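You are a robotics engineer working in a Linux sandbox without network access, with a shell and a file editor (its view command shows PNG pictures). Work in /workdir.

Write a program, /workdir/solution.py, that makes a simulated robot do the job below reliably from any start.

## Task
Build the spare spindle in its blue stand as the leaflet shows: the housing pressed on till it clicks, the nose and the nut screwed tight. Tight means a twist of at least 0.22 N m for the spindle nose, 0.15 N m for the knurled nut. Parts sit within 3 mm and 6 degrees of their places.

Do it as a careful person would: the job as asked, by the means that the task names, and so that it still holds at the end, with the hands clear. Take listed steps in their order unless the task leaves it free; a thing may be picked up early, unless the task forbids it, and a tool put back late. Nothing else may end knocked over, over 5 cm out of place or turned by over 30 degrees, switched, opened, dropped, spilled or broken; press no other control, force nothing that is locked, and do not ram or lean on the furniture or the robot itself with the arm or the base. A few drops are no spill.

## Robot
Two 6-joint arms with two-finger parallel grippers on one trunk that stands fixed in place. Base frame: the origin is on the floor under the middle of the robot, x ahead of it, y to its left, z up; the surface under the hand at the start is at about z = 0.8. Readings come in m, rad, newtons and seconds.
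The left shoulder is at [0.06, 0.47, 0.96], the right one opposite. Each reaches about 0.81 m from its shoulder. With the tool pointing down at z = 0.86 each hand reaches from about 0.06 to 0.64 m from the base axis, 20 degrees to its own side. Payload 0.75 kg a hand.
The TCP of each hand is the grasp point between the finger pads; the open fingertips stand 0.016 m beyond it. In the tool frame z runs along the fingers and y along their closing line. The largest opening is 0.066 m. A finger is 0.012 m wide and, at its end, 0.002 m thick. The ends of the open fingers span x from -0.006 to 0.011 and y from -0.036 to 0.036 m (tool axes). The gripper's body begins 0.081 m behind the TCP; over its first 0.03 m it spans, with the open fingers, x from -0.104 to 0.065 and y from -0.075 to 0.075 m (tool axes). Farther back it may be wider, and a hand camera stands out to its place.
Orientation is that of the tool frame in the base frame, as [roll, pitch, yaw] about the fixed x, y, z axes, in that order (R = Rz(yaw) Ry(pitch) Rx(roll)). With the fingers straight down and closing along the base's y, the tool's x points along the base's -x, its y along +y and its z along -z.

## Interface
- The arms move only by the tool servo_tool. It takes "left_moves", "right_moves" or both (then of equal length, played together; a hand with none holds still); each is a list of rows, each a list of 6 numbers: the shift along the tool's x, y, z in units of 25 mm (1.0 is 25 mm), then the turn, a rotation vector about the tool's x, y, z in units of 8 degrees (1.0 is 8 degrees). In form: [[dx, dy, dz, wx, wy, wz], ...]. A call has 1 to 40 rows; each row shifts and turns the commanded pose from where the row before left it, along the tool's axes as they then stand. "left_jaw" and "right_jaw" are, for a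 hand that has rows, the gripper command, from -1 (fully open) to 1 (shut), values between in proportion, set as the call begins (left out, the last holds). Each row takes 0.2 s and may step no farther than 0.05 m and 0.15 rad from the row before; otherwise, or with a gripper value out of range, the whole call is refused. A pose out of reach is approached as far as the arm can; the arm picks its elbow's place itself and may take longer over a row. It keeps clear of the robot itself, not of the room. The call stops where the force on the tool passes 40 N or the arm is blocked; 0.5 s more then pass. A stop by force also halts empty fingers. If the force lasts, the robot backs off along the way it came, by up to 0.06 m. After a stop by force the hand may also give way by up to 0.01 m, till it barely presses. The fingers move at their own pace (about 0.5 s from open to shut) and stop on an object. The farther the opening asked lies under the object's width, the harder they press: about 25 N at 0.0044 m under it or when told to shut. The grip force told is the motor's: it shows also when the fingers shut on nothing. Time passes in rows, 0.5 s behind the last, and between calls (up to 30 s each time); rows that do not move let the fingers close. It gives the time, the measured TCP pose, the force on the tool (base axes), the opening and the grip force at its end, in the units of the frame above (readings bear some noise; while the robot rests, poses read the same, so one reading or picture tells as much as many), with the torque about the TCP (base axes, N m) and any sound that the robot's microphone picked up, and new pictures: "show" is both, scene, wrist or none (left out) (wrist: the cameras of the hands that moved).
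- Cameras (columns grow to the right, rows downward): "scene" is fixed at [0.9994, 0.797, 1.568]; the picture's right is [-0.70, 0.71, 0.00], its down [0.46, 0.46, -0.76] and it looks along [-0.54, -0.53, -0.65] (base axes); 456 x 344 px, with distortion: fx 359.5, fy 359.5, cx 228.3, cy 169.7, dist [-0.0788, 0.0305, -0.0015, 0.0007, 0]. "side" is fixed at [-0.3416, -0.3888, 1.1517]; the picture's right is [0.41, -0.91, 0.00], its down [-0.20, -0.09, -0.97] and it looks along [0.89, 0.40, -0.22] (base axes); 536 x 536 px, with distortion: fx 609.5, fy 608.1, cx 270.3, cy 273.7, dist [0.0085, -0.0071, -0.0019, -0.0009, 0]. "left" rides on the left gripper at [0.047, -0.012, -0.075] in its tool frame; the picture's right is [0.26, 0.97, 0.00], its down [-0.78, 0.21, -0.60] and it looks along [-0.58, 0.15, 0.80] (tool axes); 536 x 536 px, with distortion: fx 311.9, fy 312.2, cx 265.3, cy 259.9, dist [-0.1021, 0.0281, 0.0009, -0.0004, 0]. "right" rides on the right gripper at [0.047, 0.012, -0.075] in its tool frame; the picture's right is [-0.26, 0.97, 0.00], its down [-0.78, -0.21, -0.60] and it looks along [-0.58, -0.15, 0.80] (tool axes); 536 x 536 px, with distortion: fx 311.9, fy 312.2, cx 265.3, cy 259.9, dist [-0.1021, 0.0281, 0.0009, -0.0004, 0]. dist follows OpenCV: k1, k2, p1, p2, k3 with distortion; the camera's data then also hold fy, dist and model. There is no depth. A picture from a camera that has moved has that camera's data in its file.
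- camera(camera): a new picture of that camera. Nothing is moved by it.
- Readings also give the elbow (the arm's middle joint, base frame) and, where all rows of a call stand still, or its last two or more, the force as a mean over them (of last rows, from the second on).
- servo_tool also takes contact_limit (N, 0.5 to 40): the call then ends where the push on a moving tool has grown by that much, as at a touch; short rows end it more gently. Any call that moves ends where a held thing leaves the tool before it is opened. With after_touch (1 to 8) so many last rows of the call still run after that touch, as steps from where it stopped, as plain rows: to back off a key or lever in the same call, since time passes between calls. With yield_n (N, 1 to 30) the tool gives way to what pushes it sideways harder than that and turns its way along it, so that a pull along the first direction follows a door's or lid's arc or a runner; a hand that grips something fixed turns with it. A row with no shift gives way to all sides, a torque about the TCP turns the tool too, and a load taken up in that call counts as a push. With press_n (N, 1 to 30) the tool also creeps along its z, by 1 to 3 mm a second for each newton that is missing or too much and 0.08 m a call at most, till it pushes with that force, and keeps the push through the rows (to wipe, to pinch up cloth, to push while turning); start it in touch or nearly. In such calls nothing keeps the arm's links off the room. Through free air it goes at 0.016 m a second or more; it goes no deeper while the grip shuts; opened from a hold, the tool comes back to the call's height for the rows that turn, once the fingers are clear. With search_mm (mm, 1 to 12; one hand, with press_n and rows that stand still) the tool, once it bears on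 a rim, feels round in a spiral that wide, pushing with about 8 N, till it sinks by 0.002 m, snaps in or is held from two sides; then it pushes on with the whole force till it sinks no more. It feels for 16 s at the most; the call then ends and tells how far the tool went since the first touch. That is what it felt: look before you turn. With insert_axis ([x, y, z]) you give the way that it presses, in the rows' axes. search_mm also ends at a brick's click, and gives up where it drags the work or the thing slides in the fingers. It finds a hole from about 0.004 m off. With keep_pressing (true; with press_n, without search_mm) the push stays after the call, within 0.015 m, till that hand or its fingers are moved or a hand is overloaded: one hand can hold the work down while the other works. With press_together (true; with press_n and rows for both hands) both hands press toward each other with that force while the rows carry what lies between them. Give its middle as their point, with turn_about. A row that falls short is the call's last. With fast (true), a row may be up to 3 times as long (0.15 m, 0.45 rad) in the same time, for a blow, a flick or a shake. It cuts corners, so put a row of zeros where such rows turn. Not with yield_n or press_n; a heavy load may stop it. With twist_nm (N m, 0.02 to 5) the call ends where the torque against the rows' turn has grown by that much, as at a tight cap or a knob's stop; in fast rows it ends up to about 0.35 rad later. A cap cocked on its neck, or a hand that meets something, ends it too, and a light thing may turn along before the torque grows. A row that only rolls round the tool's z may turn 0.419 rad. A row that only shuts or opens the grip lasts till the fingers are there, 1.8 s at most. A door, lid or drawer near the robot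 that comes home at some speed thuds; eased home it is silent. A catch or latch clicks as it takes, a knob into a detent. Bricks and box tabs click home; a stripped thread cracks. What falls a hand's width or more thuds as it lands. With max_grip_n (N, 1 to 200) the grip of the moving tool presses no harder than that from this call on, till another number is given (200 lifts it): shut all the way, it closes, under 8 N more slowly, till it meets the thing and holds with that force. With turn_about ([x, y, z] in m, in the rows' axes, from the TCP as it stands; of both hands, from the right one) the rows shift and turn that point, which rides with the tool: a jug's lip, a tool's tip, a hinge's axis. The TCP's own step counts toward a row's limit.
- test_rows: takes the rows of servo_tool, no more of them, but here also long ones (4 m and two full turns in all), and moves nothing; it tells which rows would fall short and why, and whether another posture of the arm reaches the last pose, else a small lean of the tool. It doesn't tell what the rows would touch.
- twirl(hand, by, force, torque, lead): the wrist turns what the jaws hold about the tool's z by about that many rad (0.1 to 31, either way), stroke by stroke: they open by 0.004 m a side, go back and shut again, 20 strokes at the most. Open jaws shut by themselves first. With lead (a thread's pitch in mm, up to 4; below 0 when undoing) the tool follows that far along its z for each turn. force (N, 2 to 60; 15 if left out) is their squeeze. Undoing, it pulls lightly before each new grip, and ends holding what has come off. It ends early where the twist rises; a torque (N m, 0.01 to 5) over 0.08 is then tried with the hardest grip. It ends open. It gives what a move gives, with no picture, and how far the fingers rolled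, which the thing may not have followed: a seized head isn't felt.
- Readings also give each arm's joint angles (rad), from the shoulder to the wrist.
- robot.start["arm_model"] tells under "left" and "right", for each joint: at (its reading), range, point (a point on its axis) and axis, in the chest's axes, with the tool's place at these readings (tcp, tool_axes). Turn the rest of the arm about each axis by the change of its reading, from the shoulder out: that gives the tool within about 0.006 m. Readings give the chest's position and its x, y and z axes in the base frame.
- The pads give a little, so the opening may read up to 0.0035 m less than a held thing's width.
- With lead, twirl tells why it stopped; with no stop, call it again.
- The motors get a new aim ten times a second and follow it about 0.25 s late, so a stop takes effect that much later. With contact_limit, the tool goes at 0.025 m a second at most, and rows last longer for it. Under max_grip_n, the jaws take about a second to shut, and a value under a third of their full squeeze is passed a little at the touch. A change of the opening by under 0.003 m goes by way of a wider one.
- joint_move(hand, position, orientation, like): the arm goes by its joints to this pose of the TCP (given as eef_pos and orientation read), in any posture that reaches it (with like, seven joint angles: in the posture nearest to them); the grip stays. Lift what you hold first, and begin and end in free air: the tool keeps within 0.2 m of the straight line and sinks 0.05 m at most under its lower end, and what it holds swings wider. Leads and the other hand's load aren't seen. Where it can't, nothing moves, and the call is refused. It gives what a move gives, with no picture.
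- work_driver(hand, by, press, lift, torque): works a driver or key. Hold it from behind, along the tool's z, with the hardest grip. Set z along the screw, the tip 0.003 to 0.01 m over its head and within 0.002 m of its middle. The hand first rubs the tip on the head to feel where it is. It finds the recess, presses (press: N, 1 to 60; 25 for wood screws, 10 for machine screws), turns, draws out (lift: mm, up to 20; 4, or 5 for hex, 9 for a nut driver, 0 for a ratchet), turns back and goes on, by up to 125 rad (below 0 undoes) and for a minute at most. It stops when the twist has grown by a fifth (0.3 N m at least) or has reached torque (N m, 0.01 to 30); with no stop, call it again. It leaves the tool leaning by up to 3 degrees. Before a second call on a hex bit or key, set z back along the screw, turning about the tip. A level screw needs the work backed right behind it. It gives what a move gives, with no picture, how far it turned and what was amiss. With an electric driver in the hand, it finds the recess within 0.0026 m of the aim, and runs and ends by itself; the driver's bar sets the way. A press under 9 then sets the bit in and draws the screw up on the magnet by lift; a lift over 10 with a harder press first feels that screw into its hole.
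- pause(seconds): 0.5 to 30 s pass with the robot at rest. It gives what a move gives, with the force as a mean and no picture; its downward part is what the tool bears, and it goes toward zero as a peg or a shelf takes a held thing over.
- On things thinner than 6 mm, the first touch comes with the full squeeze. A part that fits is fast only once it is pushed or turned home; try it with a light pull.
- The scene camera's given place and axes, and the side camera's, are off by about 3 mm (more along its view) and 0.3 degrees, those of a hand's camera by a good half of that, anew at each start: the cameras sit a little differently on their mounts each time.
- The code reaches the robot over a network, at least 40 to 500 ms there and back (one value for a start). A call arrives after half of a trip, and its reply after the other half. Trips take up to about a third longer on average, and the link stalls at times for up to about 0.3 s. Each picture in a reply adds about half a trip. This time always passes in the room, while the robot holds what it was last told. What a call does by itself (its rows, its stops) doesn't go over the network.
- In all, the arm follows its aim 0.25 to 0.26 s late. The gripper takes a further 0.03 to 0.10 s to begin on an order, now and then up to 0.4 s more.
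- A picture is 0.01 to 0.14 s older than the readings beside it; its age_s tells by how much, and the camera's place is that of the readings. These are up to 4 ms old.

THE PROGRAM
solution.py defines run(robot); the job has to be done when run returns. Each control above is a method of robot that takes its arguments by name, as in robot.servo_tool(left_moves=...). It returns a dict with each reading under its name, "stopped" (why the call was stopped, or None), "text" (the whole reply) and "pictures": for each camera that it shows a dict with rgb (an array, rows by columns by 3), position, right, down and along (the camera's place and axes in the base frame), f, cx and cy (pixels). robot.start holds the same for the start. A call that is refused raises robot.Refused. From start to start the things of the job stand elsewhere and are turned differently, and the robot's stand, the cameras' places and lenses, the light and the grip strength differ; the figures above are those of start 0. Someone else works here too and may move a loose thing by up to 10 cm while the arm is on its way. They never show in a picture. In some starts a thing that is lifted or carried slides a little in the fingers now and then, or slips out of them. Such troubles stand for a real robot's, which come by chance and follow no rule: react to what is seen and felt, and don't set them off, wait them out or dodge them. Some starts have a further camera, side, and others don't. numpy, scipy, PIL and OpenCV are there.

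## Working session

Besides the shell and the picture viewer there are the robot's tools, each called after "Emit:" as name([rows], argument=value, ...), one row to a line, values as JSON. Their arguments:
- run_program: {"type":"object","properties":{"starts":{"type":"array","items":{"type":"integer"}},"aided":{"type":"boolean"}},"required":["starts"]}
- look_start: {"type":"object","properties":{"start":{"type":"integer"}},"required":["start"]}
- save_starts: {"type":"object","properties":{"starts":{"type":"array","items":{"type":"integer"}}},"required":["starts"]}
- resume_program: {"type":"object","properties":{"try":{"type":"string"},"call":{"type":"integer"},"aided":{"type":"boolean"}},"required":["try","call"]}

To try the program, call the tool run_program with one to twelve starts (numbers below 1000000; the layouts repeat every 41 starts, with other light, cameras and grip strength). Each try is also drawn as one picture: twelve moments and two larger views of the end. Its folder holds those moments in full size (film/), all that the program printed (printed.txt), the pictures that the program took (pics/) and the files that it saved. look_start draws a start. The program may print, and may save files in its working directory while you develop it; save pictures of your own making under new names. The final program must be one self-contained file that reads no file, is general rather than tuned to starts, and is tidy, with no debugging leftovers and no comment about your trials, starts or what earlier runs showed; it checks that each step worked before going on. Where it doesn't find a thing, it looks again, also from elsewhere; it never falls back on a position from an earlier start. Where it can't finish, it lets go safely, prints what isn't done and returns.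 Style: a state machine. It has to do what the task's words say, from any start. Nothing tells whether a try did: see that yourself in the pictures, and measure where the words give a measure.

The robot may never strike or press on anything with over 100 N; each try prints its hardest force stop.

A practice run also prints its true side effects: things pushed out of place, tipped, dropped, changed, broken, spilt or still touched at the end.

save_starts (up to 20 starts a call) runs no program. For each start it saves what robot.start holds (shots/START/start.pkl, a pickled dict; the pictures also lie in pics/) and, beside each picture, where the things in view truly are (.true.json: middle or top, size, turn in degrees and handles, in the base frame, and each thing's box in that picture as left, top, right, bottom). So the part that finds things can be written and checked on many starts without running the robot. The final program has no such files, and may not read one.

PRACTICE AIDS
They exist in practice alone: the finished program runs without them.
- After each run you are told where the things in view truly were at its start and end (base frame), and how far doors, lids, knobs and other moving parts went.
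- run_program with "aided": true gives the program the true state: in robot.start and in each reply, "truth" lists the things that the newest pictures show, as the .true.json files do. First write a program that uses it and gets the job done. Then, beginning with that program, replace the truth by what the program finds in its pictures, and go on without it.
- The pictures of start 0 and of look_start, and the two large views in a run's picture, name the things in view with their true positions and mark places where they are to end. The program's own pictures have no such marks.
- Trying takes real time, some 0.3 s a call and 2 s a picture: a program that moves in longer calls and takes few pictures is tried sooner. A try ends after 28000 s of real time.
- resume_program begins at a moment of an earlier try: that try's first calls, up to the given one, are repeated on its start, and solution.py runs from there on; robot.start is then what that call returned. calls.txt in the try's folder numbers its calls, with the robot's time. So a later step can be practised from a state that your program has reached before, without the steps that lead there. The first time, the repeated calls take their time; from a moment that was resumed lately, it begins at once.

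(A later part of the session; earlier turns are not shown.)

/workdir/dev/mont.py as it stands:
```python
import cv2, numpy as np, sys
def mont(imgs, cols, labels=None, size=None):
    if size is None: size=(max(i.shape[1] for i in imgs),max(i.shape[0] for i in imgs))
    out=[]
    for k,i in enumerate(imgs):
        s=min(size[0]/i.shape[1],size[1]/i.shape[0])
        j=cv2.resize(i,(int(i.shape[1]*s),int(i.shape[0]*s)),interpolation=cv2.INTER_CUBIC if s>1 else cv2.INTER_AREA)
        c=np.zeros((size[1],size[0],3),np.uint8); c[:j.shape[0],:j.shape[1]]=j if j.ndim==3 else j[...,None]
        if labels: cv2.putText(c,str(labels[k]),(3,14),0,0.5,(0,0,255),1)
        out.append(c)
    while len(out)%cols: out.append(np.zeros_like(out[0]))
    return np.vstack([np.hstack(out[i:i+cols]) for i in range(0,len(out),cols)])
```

View /workdir/v/a.png

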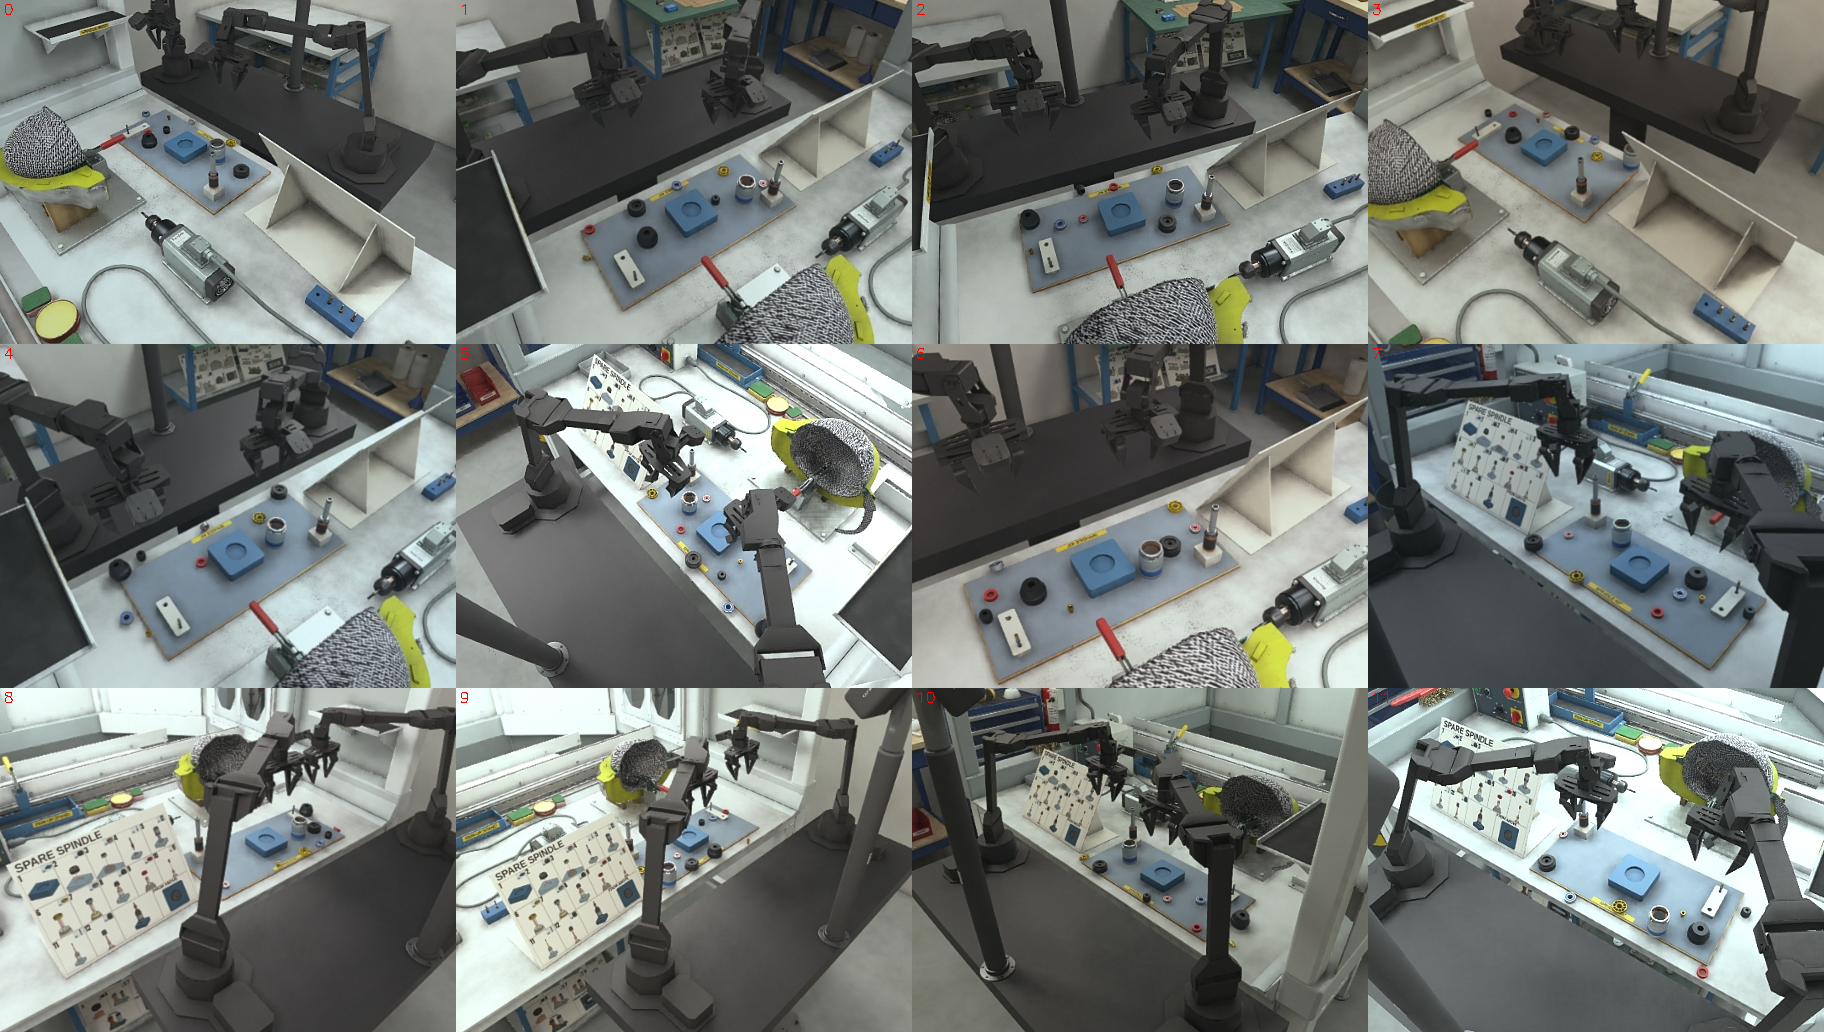

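View /workdir/v/b.png

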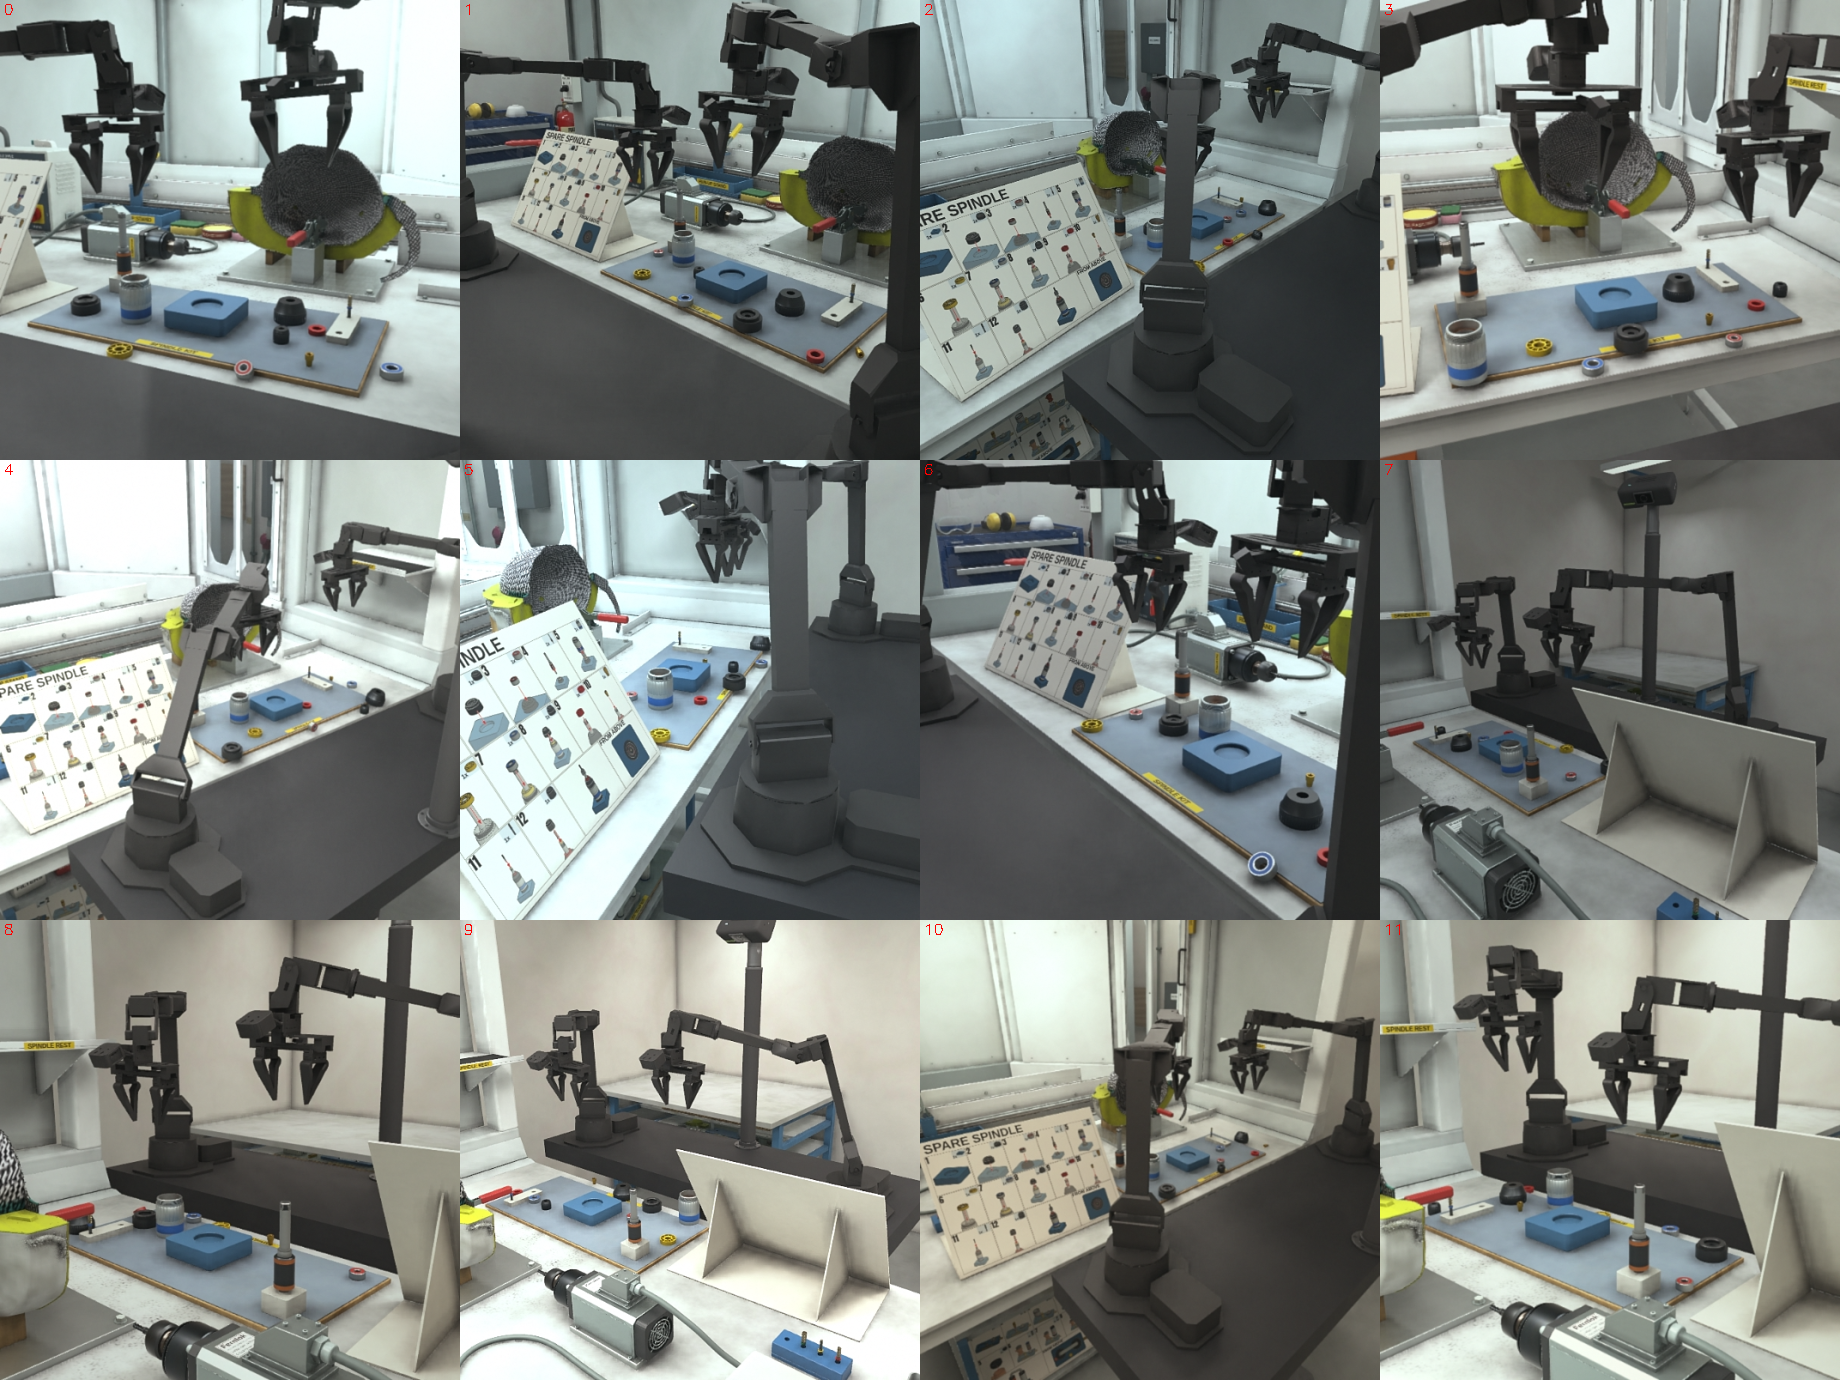

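```bash
cd /workdir; python3 - <<'E'
import json,glob
for s in (1,10,15):
  for f in glob.glob(f'shots/{s}/pics/*.true.json'):
    for t in json.load(open(f))['things']:
        if 'leaf' in t['name'] : print(s,f,t)
import pickle
for s in range(41):
    d=pickle.load(open(f'shots/{s}/start.pkl','rb'))
    print(s,d['left_eef_pos'],d['right_eef_pos'],d['left_orientation'],list(d['pictures']),d['pictures']['left']['f'],d['pictures']['right']['f'],d['pictures']['left']['rgb'].shape,d['pictures']['scene']['position'],d['chest position'])
E
```

```text
1 shots/1/pics/000_side.true.json {'name': 'spindle leaflet', 'centre': [0.4, 0.532, 0.933], 'size': [0.42, 0.193, 0.265], 'yaw': -90.0, 'tilt': 0, 'foot_top_z': [0.8, 1.065], 'box': [59, 151, 230, 306]}
1 shots/1/pics/000_scene.true.json {'name': 'spindle leaflet', 'centre': [0.4, 0.532, 0.933], 'size': [0.42, 0.193, 0.265], 'yaw': -90.0, 'tilt': 0, 'foot_top_z': [0.8, 1.065], 'box': [302, 67, 448, 192]}
1 shots/1/pics/000_right.true.json {'name': 'spindle leaflet', 'centre': [0.4, 0.532, 0.933], 'size': [0.42, 0.193, 0.265], 'yaw': -90.0, 'tilt': 0, 'foot_top_z': [0.8, 1.065]}
1 shots/1/pics/000_left.true.json {'name': 'spindle leaflet', 'centre': [0.4, 0.532, 0.933], 'size': [0.42, 0.193, 0.265], 'yaw': -90.0, 'tilt': 0, 'foot_top_z': [0.8, 1.065], 'box': [398, 146, 546, 457]}
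10 shots/10/pics/000_side.true.json {'name': 'spindle leaflet', 'centre': [0.406, 0.532, 0.933], 'size': [0.42, 0.193, 0.265], 'yaw': -91.0, 'tilt': 0, 'foot_top_z': [0.8, 1.065], 'box': [-5, 217, 233, 421]}
10 shots/10/pics/000_scene.true.json {'name': 'spindle leaflet', 'centre': [0.406, 0.532, 0.933], 'size': [0.42, 0.193, 0.265], 'yaw': -91.0, 'tilt': 0, 'foot_top_z': [0.8, 1.065], 'box': [110, 60, 207, 165]}
10 shots/10/pics/000_right.true.json {'name': 'spindle leaflet', 'centre': [0.406, 0.532, 0.933], 'size': [0.42, 0.193, 0.265], 'yaw': -91.0, 'tilt': 0, 'foot_top_z': [0.8, 1.065]}
10 shots/10/pics/000_left.true.json {'name': 'spindle leaflet', 'centre': [0.406, 0.532, 0.933], 'size': [0.42, 0.193, 0.265], 'yaw': -91.0, 'tilt': 0, 'foot_top_z': [0.8, 1.065], 'box': [328, 128, 546, 437]}
15 shots/15/pics/000_side.true.json {'name': 'spindle leaflet', 'centre': [0.4, 0.5, 0.933], 'size': [0.42, 0.193, 0.265], 'yaw': -90.0, 'tilt': 0, 'foot_top_z': [0.8, 1.065], 'box': [-4, 203, 48, 462]}
15 shots/15/pics/000_scene.true.json {'name': 'spindle leaflet', 'centre': [0.4, 0.5, 0.933], 'size': [0.42, 0.193, 0.265], 'yaw': -90.0, 'tilt': 0, 'foot_top_z': [0.8, 1.065], 'box': [246, 139, 431, 318]}
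15 shots/15/pics/000_right.true.json {'name': 'spindle leaflet', 'centre': [0.4, 0.5, 0.933], 'size': [0.42, 0.193, 0.265], 'yaw': -90.0, 'tilt': 0, 'foot_top_z': [0.8, 1.065]}
15 shots/15/pics/000_left.true.json {'name': 'spindle leaflet', 'centre': [0.4, 0.5, 0.933], 'size': [0.42, 0.193, 0.265], 'yaw': -90.0, 'tilt': 0, 'foot_top_z': [0.8, 1.065], 'box': [355, 116, 545, 451]}
0 [0.278, 0.0839, 1.0569] [0.301, -0.1857, 1.1013] [3.13, -0.005, -3.141] ['scene', 'right', 'left', 'side'] 311.9 311.9 (536, 536, 3) [0.9994 0.797  1.568 ] [0.0001, -0.0001, 0.9601]
1 [0.3182, 0.1573, 1.0333] [0.2592, -0.1299, 1.1115] [3.131, -0.007, 3.14] ['scene', 'right', 'left', 'side'] 311.9 311.9 (536, 536, 3) [ 0.8648 -0.3387  1.5847] [0.0001, -0.0001, 0.96]
2 [0.3274, 0.1348, 1.0326] [0.3081, -0.1757, 1.1225] [3.131, -0.009, 3.14] ['scene', 'right', 'left', 'side'] 311.9 311.9 (536, 536, 3) [ 0.9801 -0.1852  1.5965] [-0.0, 0.0, 0.9601]
3 [0.3063, 0.1776, 1.1079] [0.3403, -0.0967, 1.0321] [3.136, -0.009, 3.14] ['scene', 'right', 'left', 'side'] 311.9 311.9 (536, 536, 3) [1.1392 0.7271 1.6064] [0.0, 0.0, 0.9601]
4 [0.3532, 0.0278, 1.0307] [0.3737, -0.3337, 1.0853] [3.127, -0.008, 3.14] ['scene', 'right', 'left', 'side'] 311.9 311.9 (536, 536, 3) [ 0.8594 -0.456   1.6124] [-0.0001, -0.0, 0.9598]
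5 [0.2742, 0.0961, 1.0885] [0.3183, -0.1553, 1.0539] [3.129, -0.007, 3.142] ['scene', 'right', 'left', 'side'] 311.9 311.9 (536, 536, 3) [-0.0346 -0.3309  1.7887] [-0.0, -0.0002, 0.9599]
6 [0.3341, 0.1189, 1.0326] [0.3107, -0.1713, 1.0712] [3.129, -0.009, 3.141] ['scene', 'right', 'left', 'side'] 311.9 311.9 (536, 536, 3) [ 0.9623 -0.2469  1.5465] [-0.0001, -0.0001, 0.9598]
7 [0.32, 0.1529, 1.0632] [0.37, -0.1956, 1.0337] [3.131, -0.007, 3.14] ['scene', 'right', 'left', 'side'] 311.9 311.9 (536, 536, 3) [-0.2571 -0.474   1.5331] [-0.0, -0.0001, 0.9599]
8 [0.2811, 0.0726, 1.0876] [0.3651, -0.2044, 1.0335] [3.131, -0.007, 3.14] ['scene', 'right', 'left', 'side'] 311.9 311.9 (536, 536, 3) [-0.3686  0.7303  1.5626] [-0.0002, -0.0001, 0.96]
9 [0.2771, 0.0874, 1.1003] [0.3515, -0.2269, 1.0764] [3.131, -0.005, 3.142] ['scene', 'right', 'left', 'side'] 311.9 311.9 (536, 536, 3) [-0.4945  0.9     1.7663] [-0.0, -0.0001, 0.9601]
10 [0.3147, 0.1636, 1.0951] [0.2637, -0.1202, 1.0847] [3.133, -0.007, 3.14] ['scene', 'right', 'left', 'side'] 311.9 311.9 (536, 536, 3) [-0.4632 -0.7864  1.6588] [-0.0001, 0.0, 0.96]
11 [0.3481, 0.0673, 1.032] [0.3304, -0.2579, 1.0933] [3.131, -0.007, 3.141] ['scene', 'right', 'left', 'side'] 311.9 311.9 (536, 536, 3) [-0.2543 -0.3606  1.7266] [0.0001, 0.0, 0.9599]
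12 [0.2847, 0.0552, 1.0659] [0.3382, -0.2461, 1.0542] [3.131, -0.007, 3.14] ['scene', 'right', 'left', 'side'] 311.9 311.9 (536, 536, 3) [0.9594 0.5689 1.5538] [-0.0002, -0.0, 0.9601]
13 [0.3523, 0.0392, 1.0309] [0.3885, -0.3576, 1.0557] [3.128, -0.008, 3.14] ['scene', 'right', 'left', 'side'] 311.9 311.9 (536, 536, 3) [0.9045 0.604  1.6089] [0.0001, -0.0001, 0.96]
14 [0.2706, 0.1047, 1.0862] [0.3368, -0.1077, 1.033] [3.131, -0.007, 3.14] ['scene', 'right', 'left', 'side'] 311.9 311.9 (536, 536, 3) [1.0211 0.7228 1.6353] [-0.0, -0.0, 0.96]
15 [0.3264, 0.138, 1.0329] [0.331, -0.1248, 1.0326] [3.131, -0.007, 3.14] ['scene', 'right', 'left', 'side'] 311.9 311.9 (536, 536, 3) [0.9873 0.6938 1.6537] [-0.0, 0.0001, 0.96]
16 [0.3206, 0.1506, 1.0334] [0.3371, -0.1074, 1.032] [3.133, -0.007, 3.14] ['scene', 'right', 'left', 'side'] 311.9 311.9 (536, 536, 3) [-0.0569 -0.3095  1.7963] [0.0001, 0.0, 0.96]
17 [0.2644, 0.1201, 1.0935] [0.3181, -0.1555, 1.0334] [3.133, -0.005, 3.14] ['scene', 'right', 'left', 'side'] 311.9 311.9 (536, 536, 3) [1.1964 0.1192 1.5489] [-0.0001, -0.0001, 0.9599]
18 [0.2747, 0.0928, 1.0646] [0.2912, -0.2026, 1.1184] [3.131, -0.006, 3.14] ['scene', 'right', 'left', 'side'] 311.9 311.9 (536, 536, 3) [-0.103  -0.146   1.6898] [0.0, 0.0, 0.96]
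19 [0.3248, 0.1411, 1.0329] [0.3202, -0.1514, 1.0339] [3.131, -0.009, 3.14] ['scene', 'right', 'left', 'side'] 311.9 311.9 (536, 536, 3) [ 0.9147 -0.3732  1.6444] [-0.0, -0.0, 0.9599]
20 [0.3219, 0.1477, 1.0334] [0.3343, -0.1162, 1.0538] [3.133, -0.007, 3.14] ['scene', 'right', 'left', 'side'] 311.9 311.9 (536, 536, 3) [1.1835 0.7071 1.6431] [-0.0001, -0.0001, 0.9599]
21 [0.3441, 0.0841, 1.0328] [0.3053, -0.1803, 1.1217] [3.133, -0.007, 3.14] ['scene', 'right', 'left', 'side'] 311.9 311.9 (536, 536, 3) [ 1.0912 -0.2555  1.6416] [-0.0, 0.0, 0.9599]
22 [0.3179, 0.1567, 1.0333] [0.3202, -0.1508, 1.0335] [3.131, -0.007, 3.141] ['scene', 'right', 'left', 'side'] 311.9 311.9 (536, 536, 3) [ 0.8997 -0.334   1.6275] [-0.0001, -0.0001, 0.9599]
23 [0.2902, -0.0006, 1.0316] [0.3696, -0.3011, 1.0826] [3.129, -0.007, 3.14] ['scene', 'right', 'left', 'side'] 311.9 311.9 (536, 536, 3) [ 0.9847 -0.3747  1.4651] [-0.0001, 0.0001, 0.96]
24 [0.3136, 0.1653, 1.1118] [0.2705, -0.1046, 1.0831] [3.133, -0.007, 3.14] ['scene', 'right', 'left', 'side'] 311.9 311.9 (536, 536, 3) [ 0.9328 -0.2744  1.6721] [-0.0001, 0.0, 0.9601]
25 [0.3372, 0.2477, 1.1087] [0.3438, -0.0833, 1.0329] [3.136, -0.008, 3.138] ['scene', 'right', 'left', 'side'] 311.9 311.9 (536, 536, 3) [-0.0946  0.9446  1.457 ] [-0.0, 0.0, 0.9601]
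26 [0.3061, 0.1794, 1.1217] [0.3412, -0.0951, 1.032] [3.133, -0.007, 3.14] ['scene', 'right', 'left', 'side'] 311.9 311.9 (536, 536, 3) [-0.1269 -0.0091  1.5078] [0.0001, -0.0, 0.9601]
27 [0.29, 0.0031, 1.0314] [0.3352, -0.251, 1.1131] [3.129, -0.007, 3.14] ['scene', 'right', 'left', 'side'] 311.9 311.9 (536, 536, 3) [0.9044 0.7526 1.5364] [0.0001, 0.0001, 0.96]
28 [0.3251, 0.1405, 1.0334] [0.3163, -0.1586, 1.0333] [3.133, -0.007, 3.14] ['scene', 'right', 'left', 'side'] 311.9 311.9 (536, 536, 3) [1.003  0.4873 1.6112] [-0.0, -0.0001, 0.9602]
29 [0.2671, 0.1142, 1.0802] [0.3293, -0.1288, 1.0332] [3.131, -0.006, 3.142] ['scene', 'right', 'left', 'side'] 311.9 311.9 (536, 536, 3) [0.9452 0.8314 1.5031] [-0.0, 0.0002, 0.9602]
30 [0.3401, 0.0997, 1.0332] [0.3505, -0.2294, 1.0764] [3.133, -0.007, -3.141] ['scene', 'right', 'left', 'side'] 311.9 311.9 (536, 536, 3) [1.032  0.6735 1.6562] [0.0001, 0.0, 0.9599]
31 [0.3364, 0.1109, 1.0321] [0.2973, -0.1922, 1.1039] [3.133, -0.007, 3.14] ['scene', 'right', 'left', 'side'] 311.9 311.9 (536, 536, 3) [-0.2945 -0.5604  1.9565] [0.0001, -0.0, 0.9599]
32 [0.3499, 0.0551, 1.0323] [0.2936, -0.198, 1.1064] [3.131, -0.007, 3.142] ['scene', 'right', 'left', 'side'] 311.9 311.9 (536, 536, 3) [-0.2963  0.737   1.5037] [0.0001, 0.0001, 0.96]
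33 [0.3566, 0.2183, 1.0337] [0.3496, -0.6881, 1.0683] [3.133, -0.009, 3.14] ['scene', 'right', 'left', 'side'] 311.9 311.9 (536, 536, 3) [-0.0826 -0.5627  1.9155] [0.0001, 0.0002, 0.9599]
34 [0.2694, 0.1089, 1.0753] [0.3174, -0.1567, 1.0336] [3.129, -0.005, 3.14] ['scene', 'right', 'left', 'side'] 311.9 311.9 (536, 536, 3) [-0.5191 -1.0611  1.9847] [0.0, -0.0, 0.9599]
35 [0.3182, 0.156, 1.0627] [0.3291, -0.1295, 1.0332] [3.129, -0.007, 3.14] ['scene', 'right', 'left', 'side'] 311.9 311.9 (536, 536, 3) [0.8744 0.8836 1.5829] [0.0001, -0.0001, 0.9601]
36 [0.2817, 0.0714, 1.0803] [0.3012, -0.1862, 1.0902] [3.128, -0.007, 3.14] ['scene', 'right', 'left', 'side'] 311.9 311.9 (536, 536, 3) [0.8523 0.9072 1.5201] [-0.0002, 0.0001, 0.96]
37 [0.334, 0.1194, 1.0323] [0.3236, -0.1429, 1.0617] [3.131, -0.009, 3.141] ['scene', 'right', 'left', 'side'] 311.9 311.9 (536, 536, 3) [ 1.0238 -0.2371  1.4776] [0.0, 0.0001, 0.96]
38 [0.3502, 0.0532, 1.0315] [0.3119, -0.2788, 1.1478] [3.13, -0.007, 3.14] ['scene', 'right', 'left', 'side'] 311.9 311.9 (536, 536, 3) [-0.4465 -0.8022  1.7456] [0.0, 0.0, 0.9601]
39 [0.278, 0.0824, 1.0645] [0.3146, -0.1625, 1.0967] [3.131, -0.007, 3.141] ['scene', 'right', 'left', 'side'] 311.9 311.9 (536, 536, 3) [-0.3393 -0.5195  1.5421] [-0.0, -0.0003, 0.9599]
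40 [0.3314, 0.1254, 1.0332] [0.2604, -0.1272, 1.0953] [3.133, -0.009, -3.142] ['scene', 'right', 'left', 'side'] 311.9 311.9 (536, 536, 3) [ 0.9325 -0.2413  1.6421] [-0.0, -0.0, 0.9599]
```

```bash
cd /workdir; cat > solution.py <<'E'
import numpy as np, os, sys, pickle, time
from scipy.spatial.transform import Rotation as Rot
def run(robot):
    print(os.getcwd(), os.listdir('.'), sys.path, os.path.exists('/workdir/dev'))
    print([m for m in dir(robot) if not m.startswith('_')])
    print(robot.start.keys())
    for p,o in [([0.25,0.40,1.10],[np.pi,-0.3,np.pi]),([0.30,0.42,1.06],[np.pi,0.0,np.pi]),([0.30,0.54,1.06],[np.pi,0.0,np.pi]),([0.30,0.54,1.06],[np.pi,0.3,np.pi]),([0.30,0.42,1.06],[np.pi,0.3,np.pi])]:
        try:
            r=robot.joint_move(hand='left',position=p,orientation=o)
            print(r['text'])
            r=robot.camera(camera='left')
            print(r['text'])
        except robot.Refused as e:
            print('refused',e)
E
```

```text
(no output)
```

Emit:
run_program(starts=[1])

```text
start 1: the program ran to its end; ended at 8 s after 10 calls; force stops 0; side effects: none; picture: runs/004_start1/film.png
truly, at the start (base frame, m): rear cover middle [0.294, -0.126, 0.823], turned 50.0 degrees; small bearing middle [0.42, 0.235, 0.816], turned 82.0 degrees; rotor middle [0.475, 0.215, 0.89], turned -90.0 degrees; cooling fan middle [0.31, 0.171, 0.815], turned 92.0 degrees; large bearing middle [0.282, 0.015, 0.816], turned 177.0 degrees; dust ring middle [0.285, -0.266, 0.814], turned -29.0 degrees; brass collet middle [0.357, -0.306, 0.806], turned -49.0 degrees; long trimming burr middle [0.485, -0.23, 0.835], turned -90.0 degrees; motor housing middle [0.425, 0.156, 0.847], turned 11.0 degrees; spindle nose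 middle [0.397, -0.149, 0.828], turned -118.0 degrees; knurled nut middle [0.392, 0.077, 0.821], turned 30.0 degrees; spindle build stand middle [0.395, -0.01, 0.826], turned -90.0 degrees; spindle kit board middle [0.4, -0.01, 0.82], turned -90.0 degrees; spindle leaflet middle [0.4, 0.532, 0.933], turned -90.0 degrees; toggle clamp lever middle [0.629, -0.097, 0.917], turned to -0.0 degrees (shut 0.0, open 62.0); black router burr middle [0.69, 0.181, 0.85], turned 0.0 degrees
truly, at the end (base frame, m): rear cover middle [0.294, -0.126, 0.823], turned 50.0 degrees; small bearing middle [0.42, 0.235, 0.816], turned 82.0 degrees; rotor middle [0.475, 0.215, 0.89], turned -90.0 degrees; cooling fan middle [0.31, 0.171, 0.815], turned 92.0 degrees; large bearing middle [0.282, 0.015, 0.816], turned 177.0 degrees; dust ring middle [0.285, -0.266, 0.814], turned -29.0 degrees; brass collet middle [0.357, -0.306, 0.806], turned -49.0 degrees; long trimming burr middle [0.485, -0.23, 0.835], turned -90.0 degrees; motor housing middle [0.425, 0.156, 0.847], turned 11.0 degrees; spindle nose middle [0.397, -0.149, 0.828], turned -118.0 degrees; knurled nut middle [0.392, 0.077, 0.821], turned 30.0 degrees; spindle leaflet middle [0.4, 0.532, 0.933], turned -90.0 degrees; spindle build stand middle [0.395, -0.01, 0.826], turned -90.0 degrees; spindle kit board middle [0.4, -0.01, 0.82], turned -90.0 degrees; thick router burr middle [0.55, 0.665, 0.833], turned -90.0 degrees; toggle clamp lever middle [0.629, -0.097, 0.917], turned to -0.0 degrees (shut 0.0, open 62.0)
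truly, parts that move: toggle clamp lever turns from 0 (shut) to 62 (open) degrees: -0 at the start, -0 to -0 on the way, -0 at the end
]
right_force: [-0.1, -1.0, -0.8]
right_torque: [0.07, -0.01, -0.01]
right_gripper_width: 0.066
right_grip_force: 0.0
right_joint angles: [1.04, 0.148, 0.0, 1.211, 0.002, 1.794, 1.038]
right_elbow: [0.1094, -0.3815, 1.2479]
chest position: [0.0001, -0.0001, 0.96]
chest axes: [[1.0, 0.0, 0.0], [0.0, 1.0, 0.0], [0.0, 0.0, 1.0]]
taken
time_s: 4.4
left_eef_pos: [0.2976, 0.5378, 1.0562]
left_orientation: [-3.137, -0.016, 3.141]
left_force: [-2.0, -0.1, -1.4]
left_torque: [-0.04, 0.13, -0.01]
left_gripper_width: 0.0659
left_grip_force: 0.0
left_joint angles: [-0.279, -0.358, 0.0, 1.95, 0.002, 1.569, -0.279]
left_elbow: [0.015, 0.4564, 1.2612]
right_eef_pos: [0.2592, -0.1297, 1.1117]
right_orientation: [-3.133, -0.005, -3.14]
right_force: [-0.2, -1.9, -0.8]
right_torque: [0.06, -0.05, -0.01]
right_gripper_width: 0.066
right_grip_force: 0.0
right_joint angles: [1.04, 0.148, 0.0, 1.21, 0.002, 1.794, 1.04]
right_elbow: [0.1094, -0.3815, 1.2479]
chest position: [0.0001, -0.0001, 0.96]
chest axes: [[1.0, 0.0, 0.0], [0.0, 1.0, 0.0], [0.0, 0.0, 1.0]]
taken
time_s: 5.7
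left_eef_pos: [0.3009, 0.5396, 1.0552]
left_orientation: [-3.138, 0.276, -3.14]
left_force: [2.9, 0.3, 2.5]
left_torque: [-0.01, 0.09, -0.02]
left_gripper_width: 0.0659
left_grip_force: 0.0
left_joint angles: [-0.361, -0.531, 0.0, 2.107, 0.103, 1.312, -0.375]
left_elbow: [-0.0326, 0.4317, 1.2489]
right_eef_pos: [0.2592, -0.1297, 1.1117]
right_orientation: [-3.133, -0.005, -3.14]
right_force: [-1.0, -0.6, -0.7]
right_torque: [0.03, -0.03, 0.0]
right_gripper_width: 0.066
right_grip_force: 0.0
right_joint angles: [1.04, 0.148, 0.0, 1.21, 0.002, 1.794, 1.04]
right_elbow: [0.1094, -0.3815, 1.2479]
chest position: [0.0001, -0.0001, 0.96]
chest axes: [[1.0, 0.0, 0.0], [0.0, 1.0, 0.0], [0.0, 0.0, 1.0]]
taken
time_s: 7.3
left_eef_pos: [0.3014, 0.4205, 1.0556]
left_orientation: [3.136, 0.281, 3.14]
left_force: [2.9, -0.5, 1.2]
left_torque: [-0.01, 0.11, -0.01]
left_gripper_width: 0.0659
left_grip_force: 0.1
left_joint angles: [0.264, -0.555, 0.0, 2.122, -0.079, 1.306, 0.272]
left_elbow: [-0.0429, 0.4987, 1.2457]
right_eef_pos: [0.2592, -0.1297, 1.1118]
right_orientation: [-3.133, -0.005, -3.14]
right_force: [0.3, 0.0, -0.8]
right_torque: [0.03, 0.01, -0.04]
right_gripper_width: 0.066
right_grip_force: 0.1
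right_joint angles: [1.04, 0.148, 0.0, 1.21, 0.002, 1.794, 1.04]
right_elbow: [0.1094, -0.3815, 1.2479]
chest position: [0.0001, -0.0001, 0.96]
chest axes: [[1.0, 0.0, 0.0], [0.0, 1.0, 0.0], [0.0, 0.0, 1.0]]
taken
```

```bash
cd /workdir; ls -R runs/004_start1; head -c 2500 runs/004_start1/printed.txt; cat runs/004_start1/calls.txt; python3 - <<'E'
import sys; sys.path.insert(0,'dev')
from mont import *
import glob
fs=sorted(glob.glob('runs/004_start1/pics/*left.png'))
cv2.imwrite('v/a.png',mont([cv2.imread(f) for f in fs],3,fs))
E
```

```text
runs/004_start1:
calls.txt
film
film.png
pics
printed.txt
solution.py

runs/004_start1/film:
00_0s.png
01_0s.png
02_0s.png
03_6s.png
04_6s.png
05_6s.png
06_6s.png
07_6s.png
08_6s.png
09_8s.png
10_8s.png
11_8s.png

runs/004_start1/pics:
000_left.json
000_left.png
000_right.json
000_right.png
000_scene.json
000_scene.png
000_side.json
000_side.png
002_left.json
002_left.png
004_left.json
004_left.png
006_left.json
006_left.png
009_left.json
009_left.png
011_left.json
011_left.png
['Refused', 'start']
dict_keys(['stopped', 'text', 'time_s', 'left_eef_pos', 'left_orientation', 'left_force', 'left_torque', 'left_gripper_width', 'left_grip_force', 'left_joint angles', 'left_elbow', 'right_eef_pos', 'right_orientation', 'right_force', 'right_torque', 'right_gripper_width', 'right_grip_force', 'right_joint angles', 'right_elbow', 'chest position', 'chest axes', 'pictures', 'arm_model'])
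time_s: 1.5
left_eef_pos: [0.255, 0.3986, 1.0953]
left_orientation: [3.128, -0.309, -3.14]
left_force: [3.1, -0.8, 2.7]
left_torque: [0.0, -0.14, 0.05]
left_gripper_width: 0.0659
left_grip_force: 0.1
left_joint angles: [0.281, -0.304, 0.0, 1.803, 0.079, 1.944, 0.298]
left_elbow: [0.027, 0.4814, 1.2631]
right_eef_pos: [0.2592, -0.1297, 1.1116]
right_orientation: [-3.133, -0.005, -3.14]
right_force: [-1.2, -1.0, -0.4]
right_torque: [0.09, -0.02, -0.02]
right_gripper_width: 0.066
right_grip_force: 0.0
right_joint angles: [1.04, 0.148, 0.0, 1.211, 0.002, 1.794, 1.038]
right_elbow: [0.1094, -0.3815, 1.2479]
chest position: [0.0001, -0.0001, 0.96]
chest axes: [[1.0, 0.0001, 0.0], [-0.0001, 1.0, 0.0], [0.0, 0.0, 1.0]]
taken
time_s: 2.9
left_eef_pos: [0.301, 0.4182, 1.0555]
left_orientation: [3.14, -0.03, -3.138]
left_force: [3.6, -1.6, 2.0]
left_torque: [-0.02, 0.11, -0.01]
left_gripper_width: 0.0659
left_grip_force: 0.1
left_joint angles: [0.208, -0.353, 0.0, 1.946, 0.005, 1.578, 0.209]
left_elbow: [0.0122, 0.4771, 1.2621]
right_eef_pos: [0.2592, -0.1297, 1.1116]
right_orientation: [-3.133, -0.005, -3.14]
right_force: [-0.1, -1.0, -0.8]
right_torque: [0.07, -0.01, -0.01]
right_gripper_width: 0.066
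right_grip_force: 0.0
right_joint angles: [1.04, 0.148, 0.0, 1.211, 0.002, 1.794, 1.038]
right_elbow: [0.1094, -0.3815, 1.2479]
chest position: [0.0001, -0.0001, 0.96]
chest axes: [[1.0, 0.0, 0.0], [0.0, 1.0, 0.0], [0.0, 0.0, 1.0]]
taken
time_s: 4.4
left_eef_pos: [0.2976, 0.5378, 1.0562]
left_orientation: [-3.137, -0.016, 3.141]
left_force: [-2.0, -0.1, -1.4]
left_torque: [-0.04, 0.13, -0.01]
left_gripper_wid1 1.5 s joint_move
2 1.6 s camera
3 2.9 s joint_move
4 3.0 s camera
5 4.4 s joint_move
6 4.5 s camera
7 5.7 s joint_move
8 5.8 s camera
9 7.3 s joint_move
10 7.4 s camera
```

View /workdir/v/a.png

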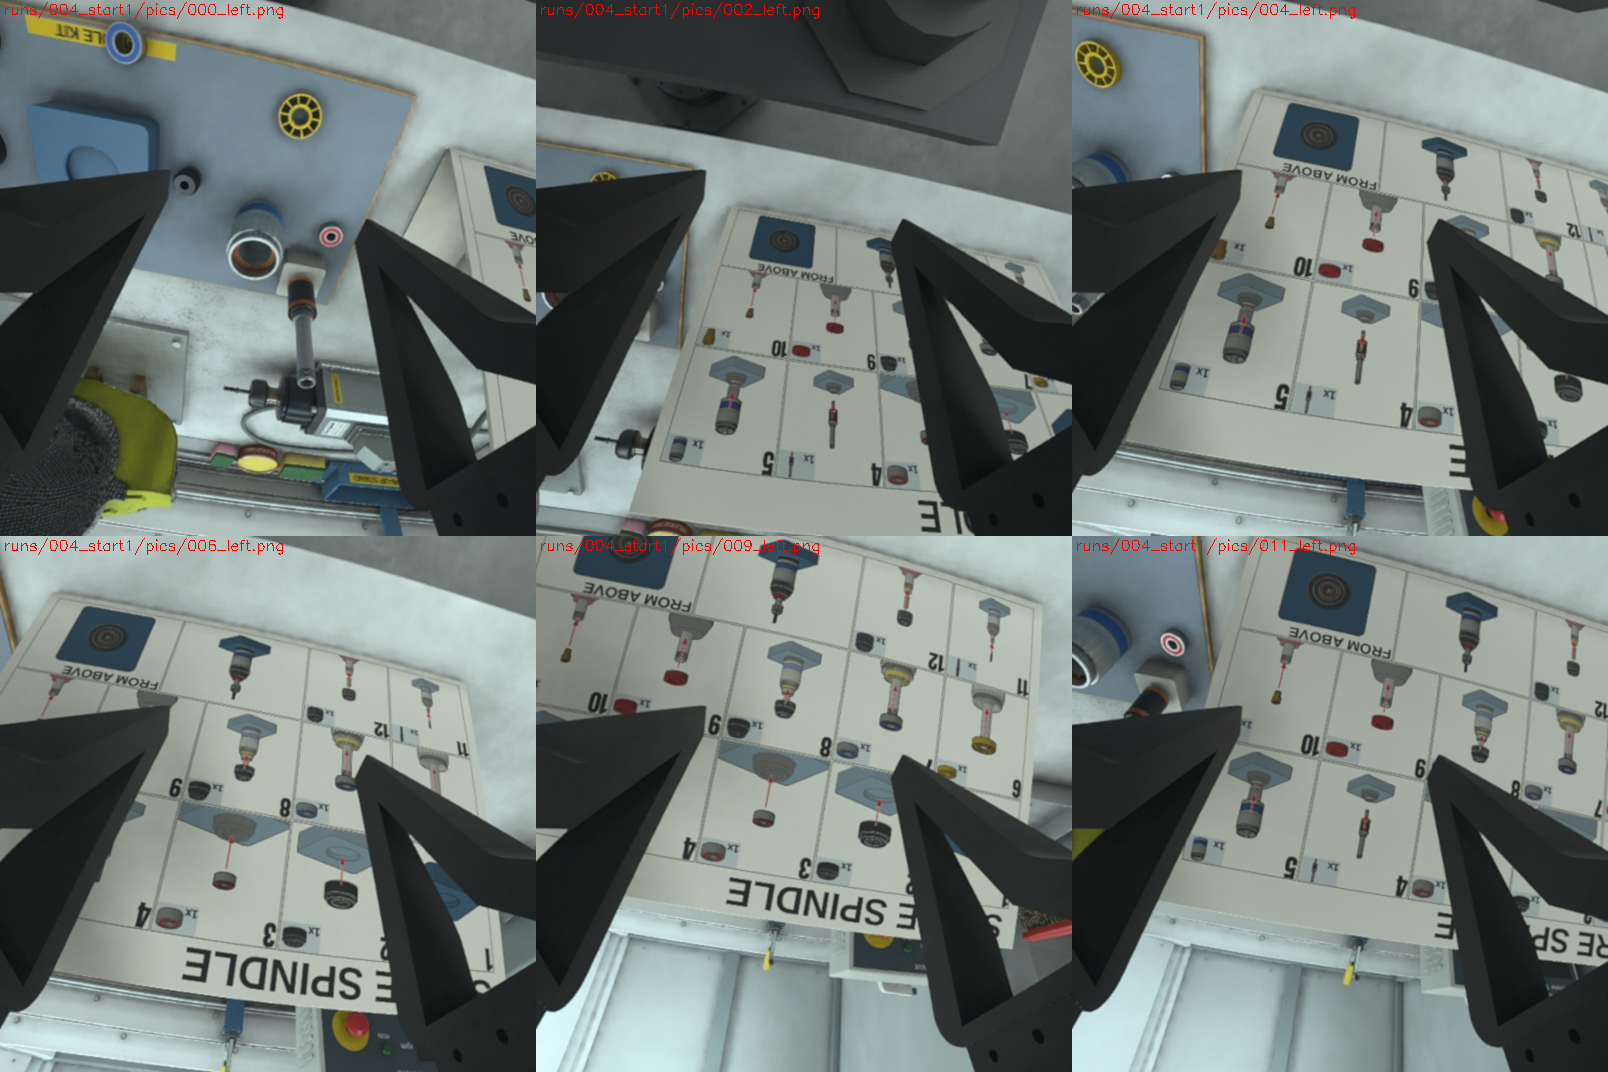

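```bash
cd /workdir; cat > solution.py <<'E'
import numpy as np, os, sys, pickle, time
from scipy.spatial.transform import Rotation as Rot
def run(robot):
    R=Rot.from_euler('xyz',[np.pi,0.5,np.pi]).as_matrix()
    n=np.array([-0.9,0,0.42])
    robot.joint_move(hand='left',position=[0.25,0.40,1.10],orientation=[np.pi,0.3,np.pi])
    for z in (1.03,0.95,0.88):
      for y in (0.36,0.46,0.56,0.66):
        face=np.array([0.305+(z-0.8)*0.47,y,z])
        cam=face+0.13*n+np.array([0,-0.02,0.02])
        p=cam-R@np.array([0.047,-0.012,-0.075])
        try:
            r=robot.joint_move(hand='left',position=list(p),orientation=[np.pi,0.5,np.pi])
            r=robot.camera(camera='left')
        except robot.Refused as e:
            print('refused',e)
E
```

```text
(no output)
```

Emit:
run_program(starts=[1])

```text
start 1: the program ran to its end; ended at 22 s after 25 calls; force stops 0; side effects: none; picture: runs/005_start1/film.png
truly, at the start (base frame, m): rear cover middle [0.294, -0.126, 0.823], turned 50.0 degrees; small bearing middle [0.42, 0.235, 0.816], turned 82.0 degrees; rotor middle [0.475, 0.215, 0.89], turned -90.0 degrees; cooling fan middle [0.31, 0.171, 0.815], turned 92.0 degrees; large bearing middle [0.282, 0.015, 0.816], turned 177.0 degrees; dust ring middle [0.285, -0.266, 0.814], turned -29.0 degrees; brass collet middle [0.357, -0.306, 0.806], turned -49.0 degrees; long trimming burr middle [0.485, -0.23, 0.835], turned -90.0 degrees; motor housing middle [0.425, 0.156, 0.847], turned 11.0 degrees; spindle nose middle [0.397, -0.149, 0.828], turned -118.0 degrees; knurled nut middle [0.392, 0.077, 0.821], turned 30.0 degrees; spindle build stand middle [0.395, -0.01, 0.826], turned -90.0 degrees; spindle kit board middle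 [0.4, -0.01, 0.82], turned -90.0 degrees; spindle leaflet middle [0.4, 0.532, 0.933], turned -90.0 degrees; toggle clamp lever middle [0.629, -0.097, 0.917], turned to -0.0 degrees (shut 0.0, open 62.0); black router burr middle [0.69, 0.181, 0.85], turned 0.0 degrees
truly, at the end (base frame, m): rear cover middle [0.294, -0.126, 0.823], turned 50.0 degrees; small bearing middle [0.42, 0.235, 0.816], turned 82.0 degrees; rotor middle [0.475, 0.215, 0.89], turned -90.0 degrees; cooling fan middle [0.31, 0.171, 0.815], turned 92.0 degrees; large bearing middle [0.282, 0.015, 0.816], turned 177.0 degrees; dust ring middle [0.285, -0.266, 0.814], turned -29.0 degrees; brass collet middle [0.357, -0.306, 0.806], turned -49.0 degrees; long trimming burr middle [0.485, -0.23, 0.835], turned -90.0 degrees; motor housing middle [0.425, 0.156, 0.847], turned 11.0 degrees; spindle nose middle [0.397, -0.149, 0.828], turned -118.0 degrees; knurled nut middle [0.392, 0.077, 0.821], turned 30.0 degrees; spindle leaflet middle [0.4, 0.532, 0.933], turned -90.0 degrees; thick router burr middle [0.55, 0.665, 0.833], turned -90.0 degrees; burr stand middle [0.55, 0.68, 0.815], turned -90.0 degrees; spindle build stand middle [0.395, -0.01, 0.826], turned -90.0 degrees; spindle kit board middle [0.4, -0.01, 0.82], turned -90.0 degrees
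truly, parts that move: toggle clamp lever turns from 0 (shut) to 62 (open) degrees: -0 at the start, -0 to -0 on the way, -0 at the end
```

```bash
cd /workdir; python3 - <<'E'
import sys; sys.path.insert(0,'dev')
from mont import *
import glob
fs=sorted(glob.glob('runs/005_start1/pics/*left.png'))[1:]
cv2.imwrite('v/a.png',mont([cv2.imread(f)[::-1,::-1][100:,60:480] for f in fs],4))
E
```

```text
(no output)
```

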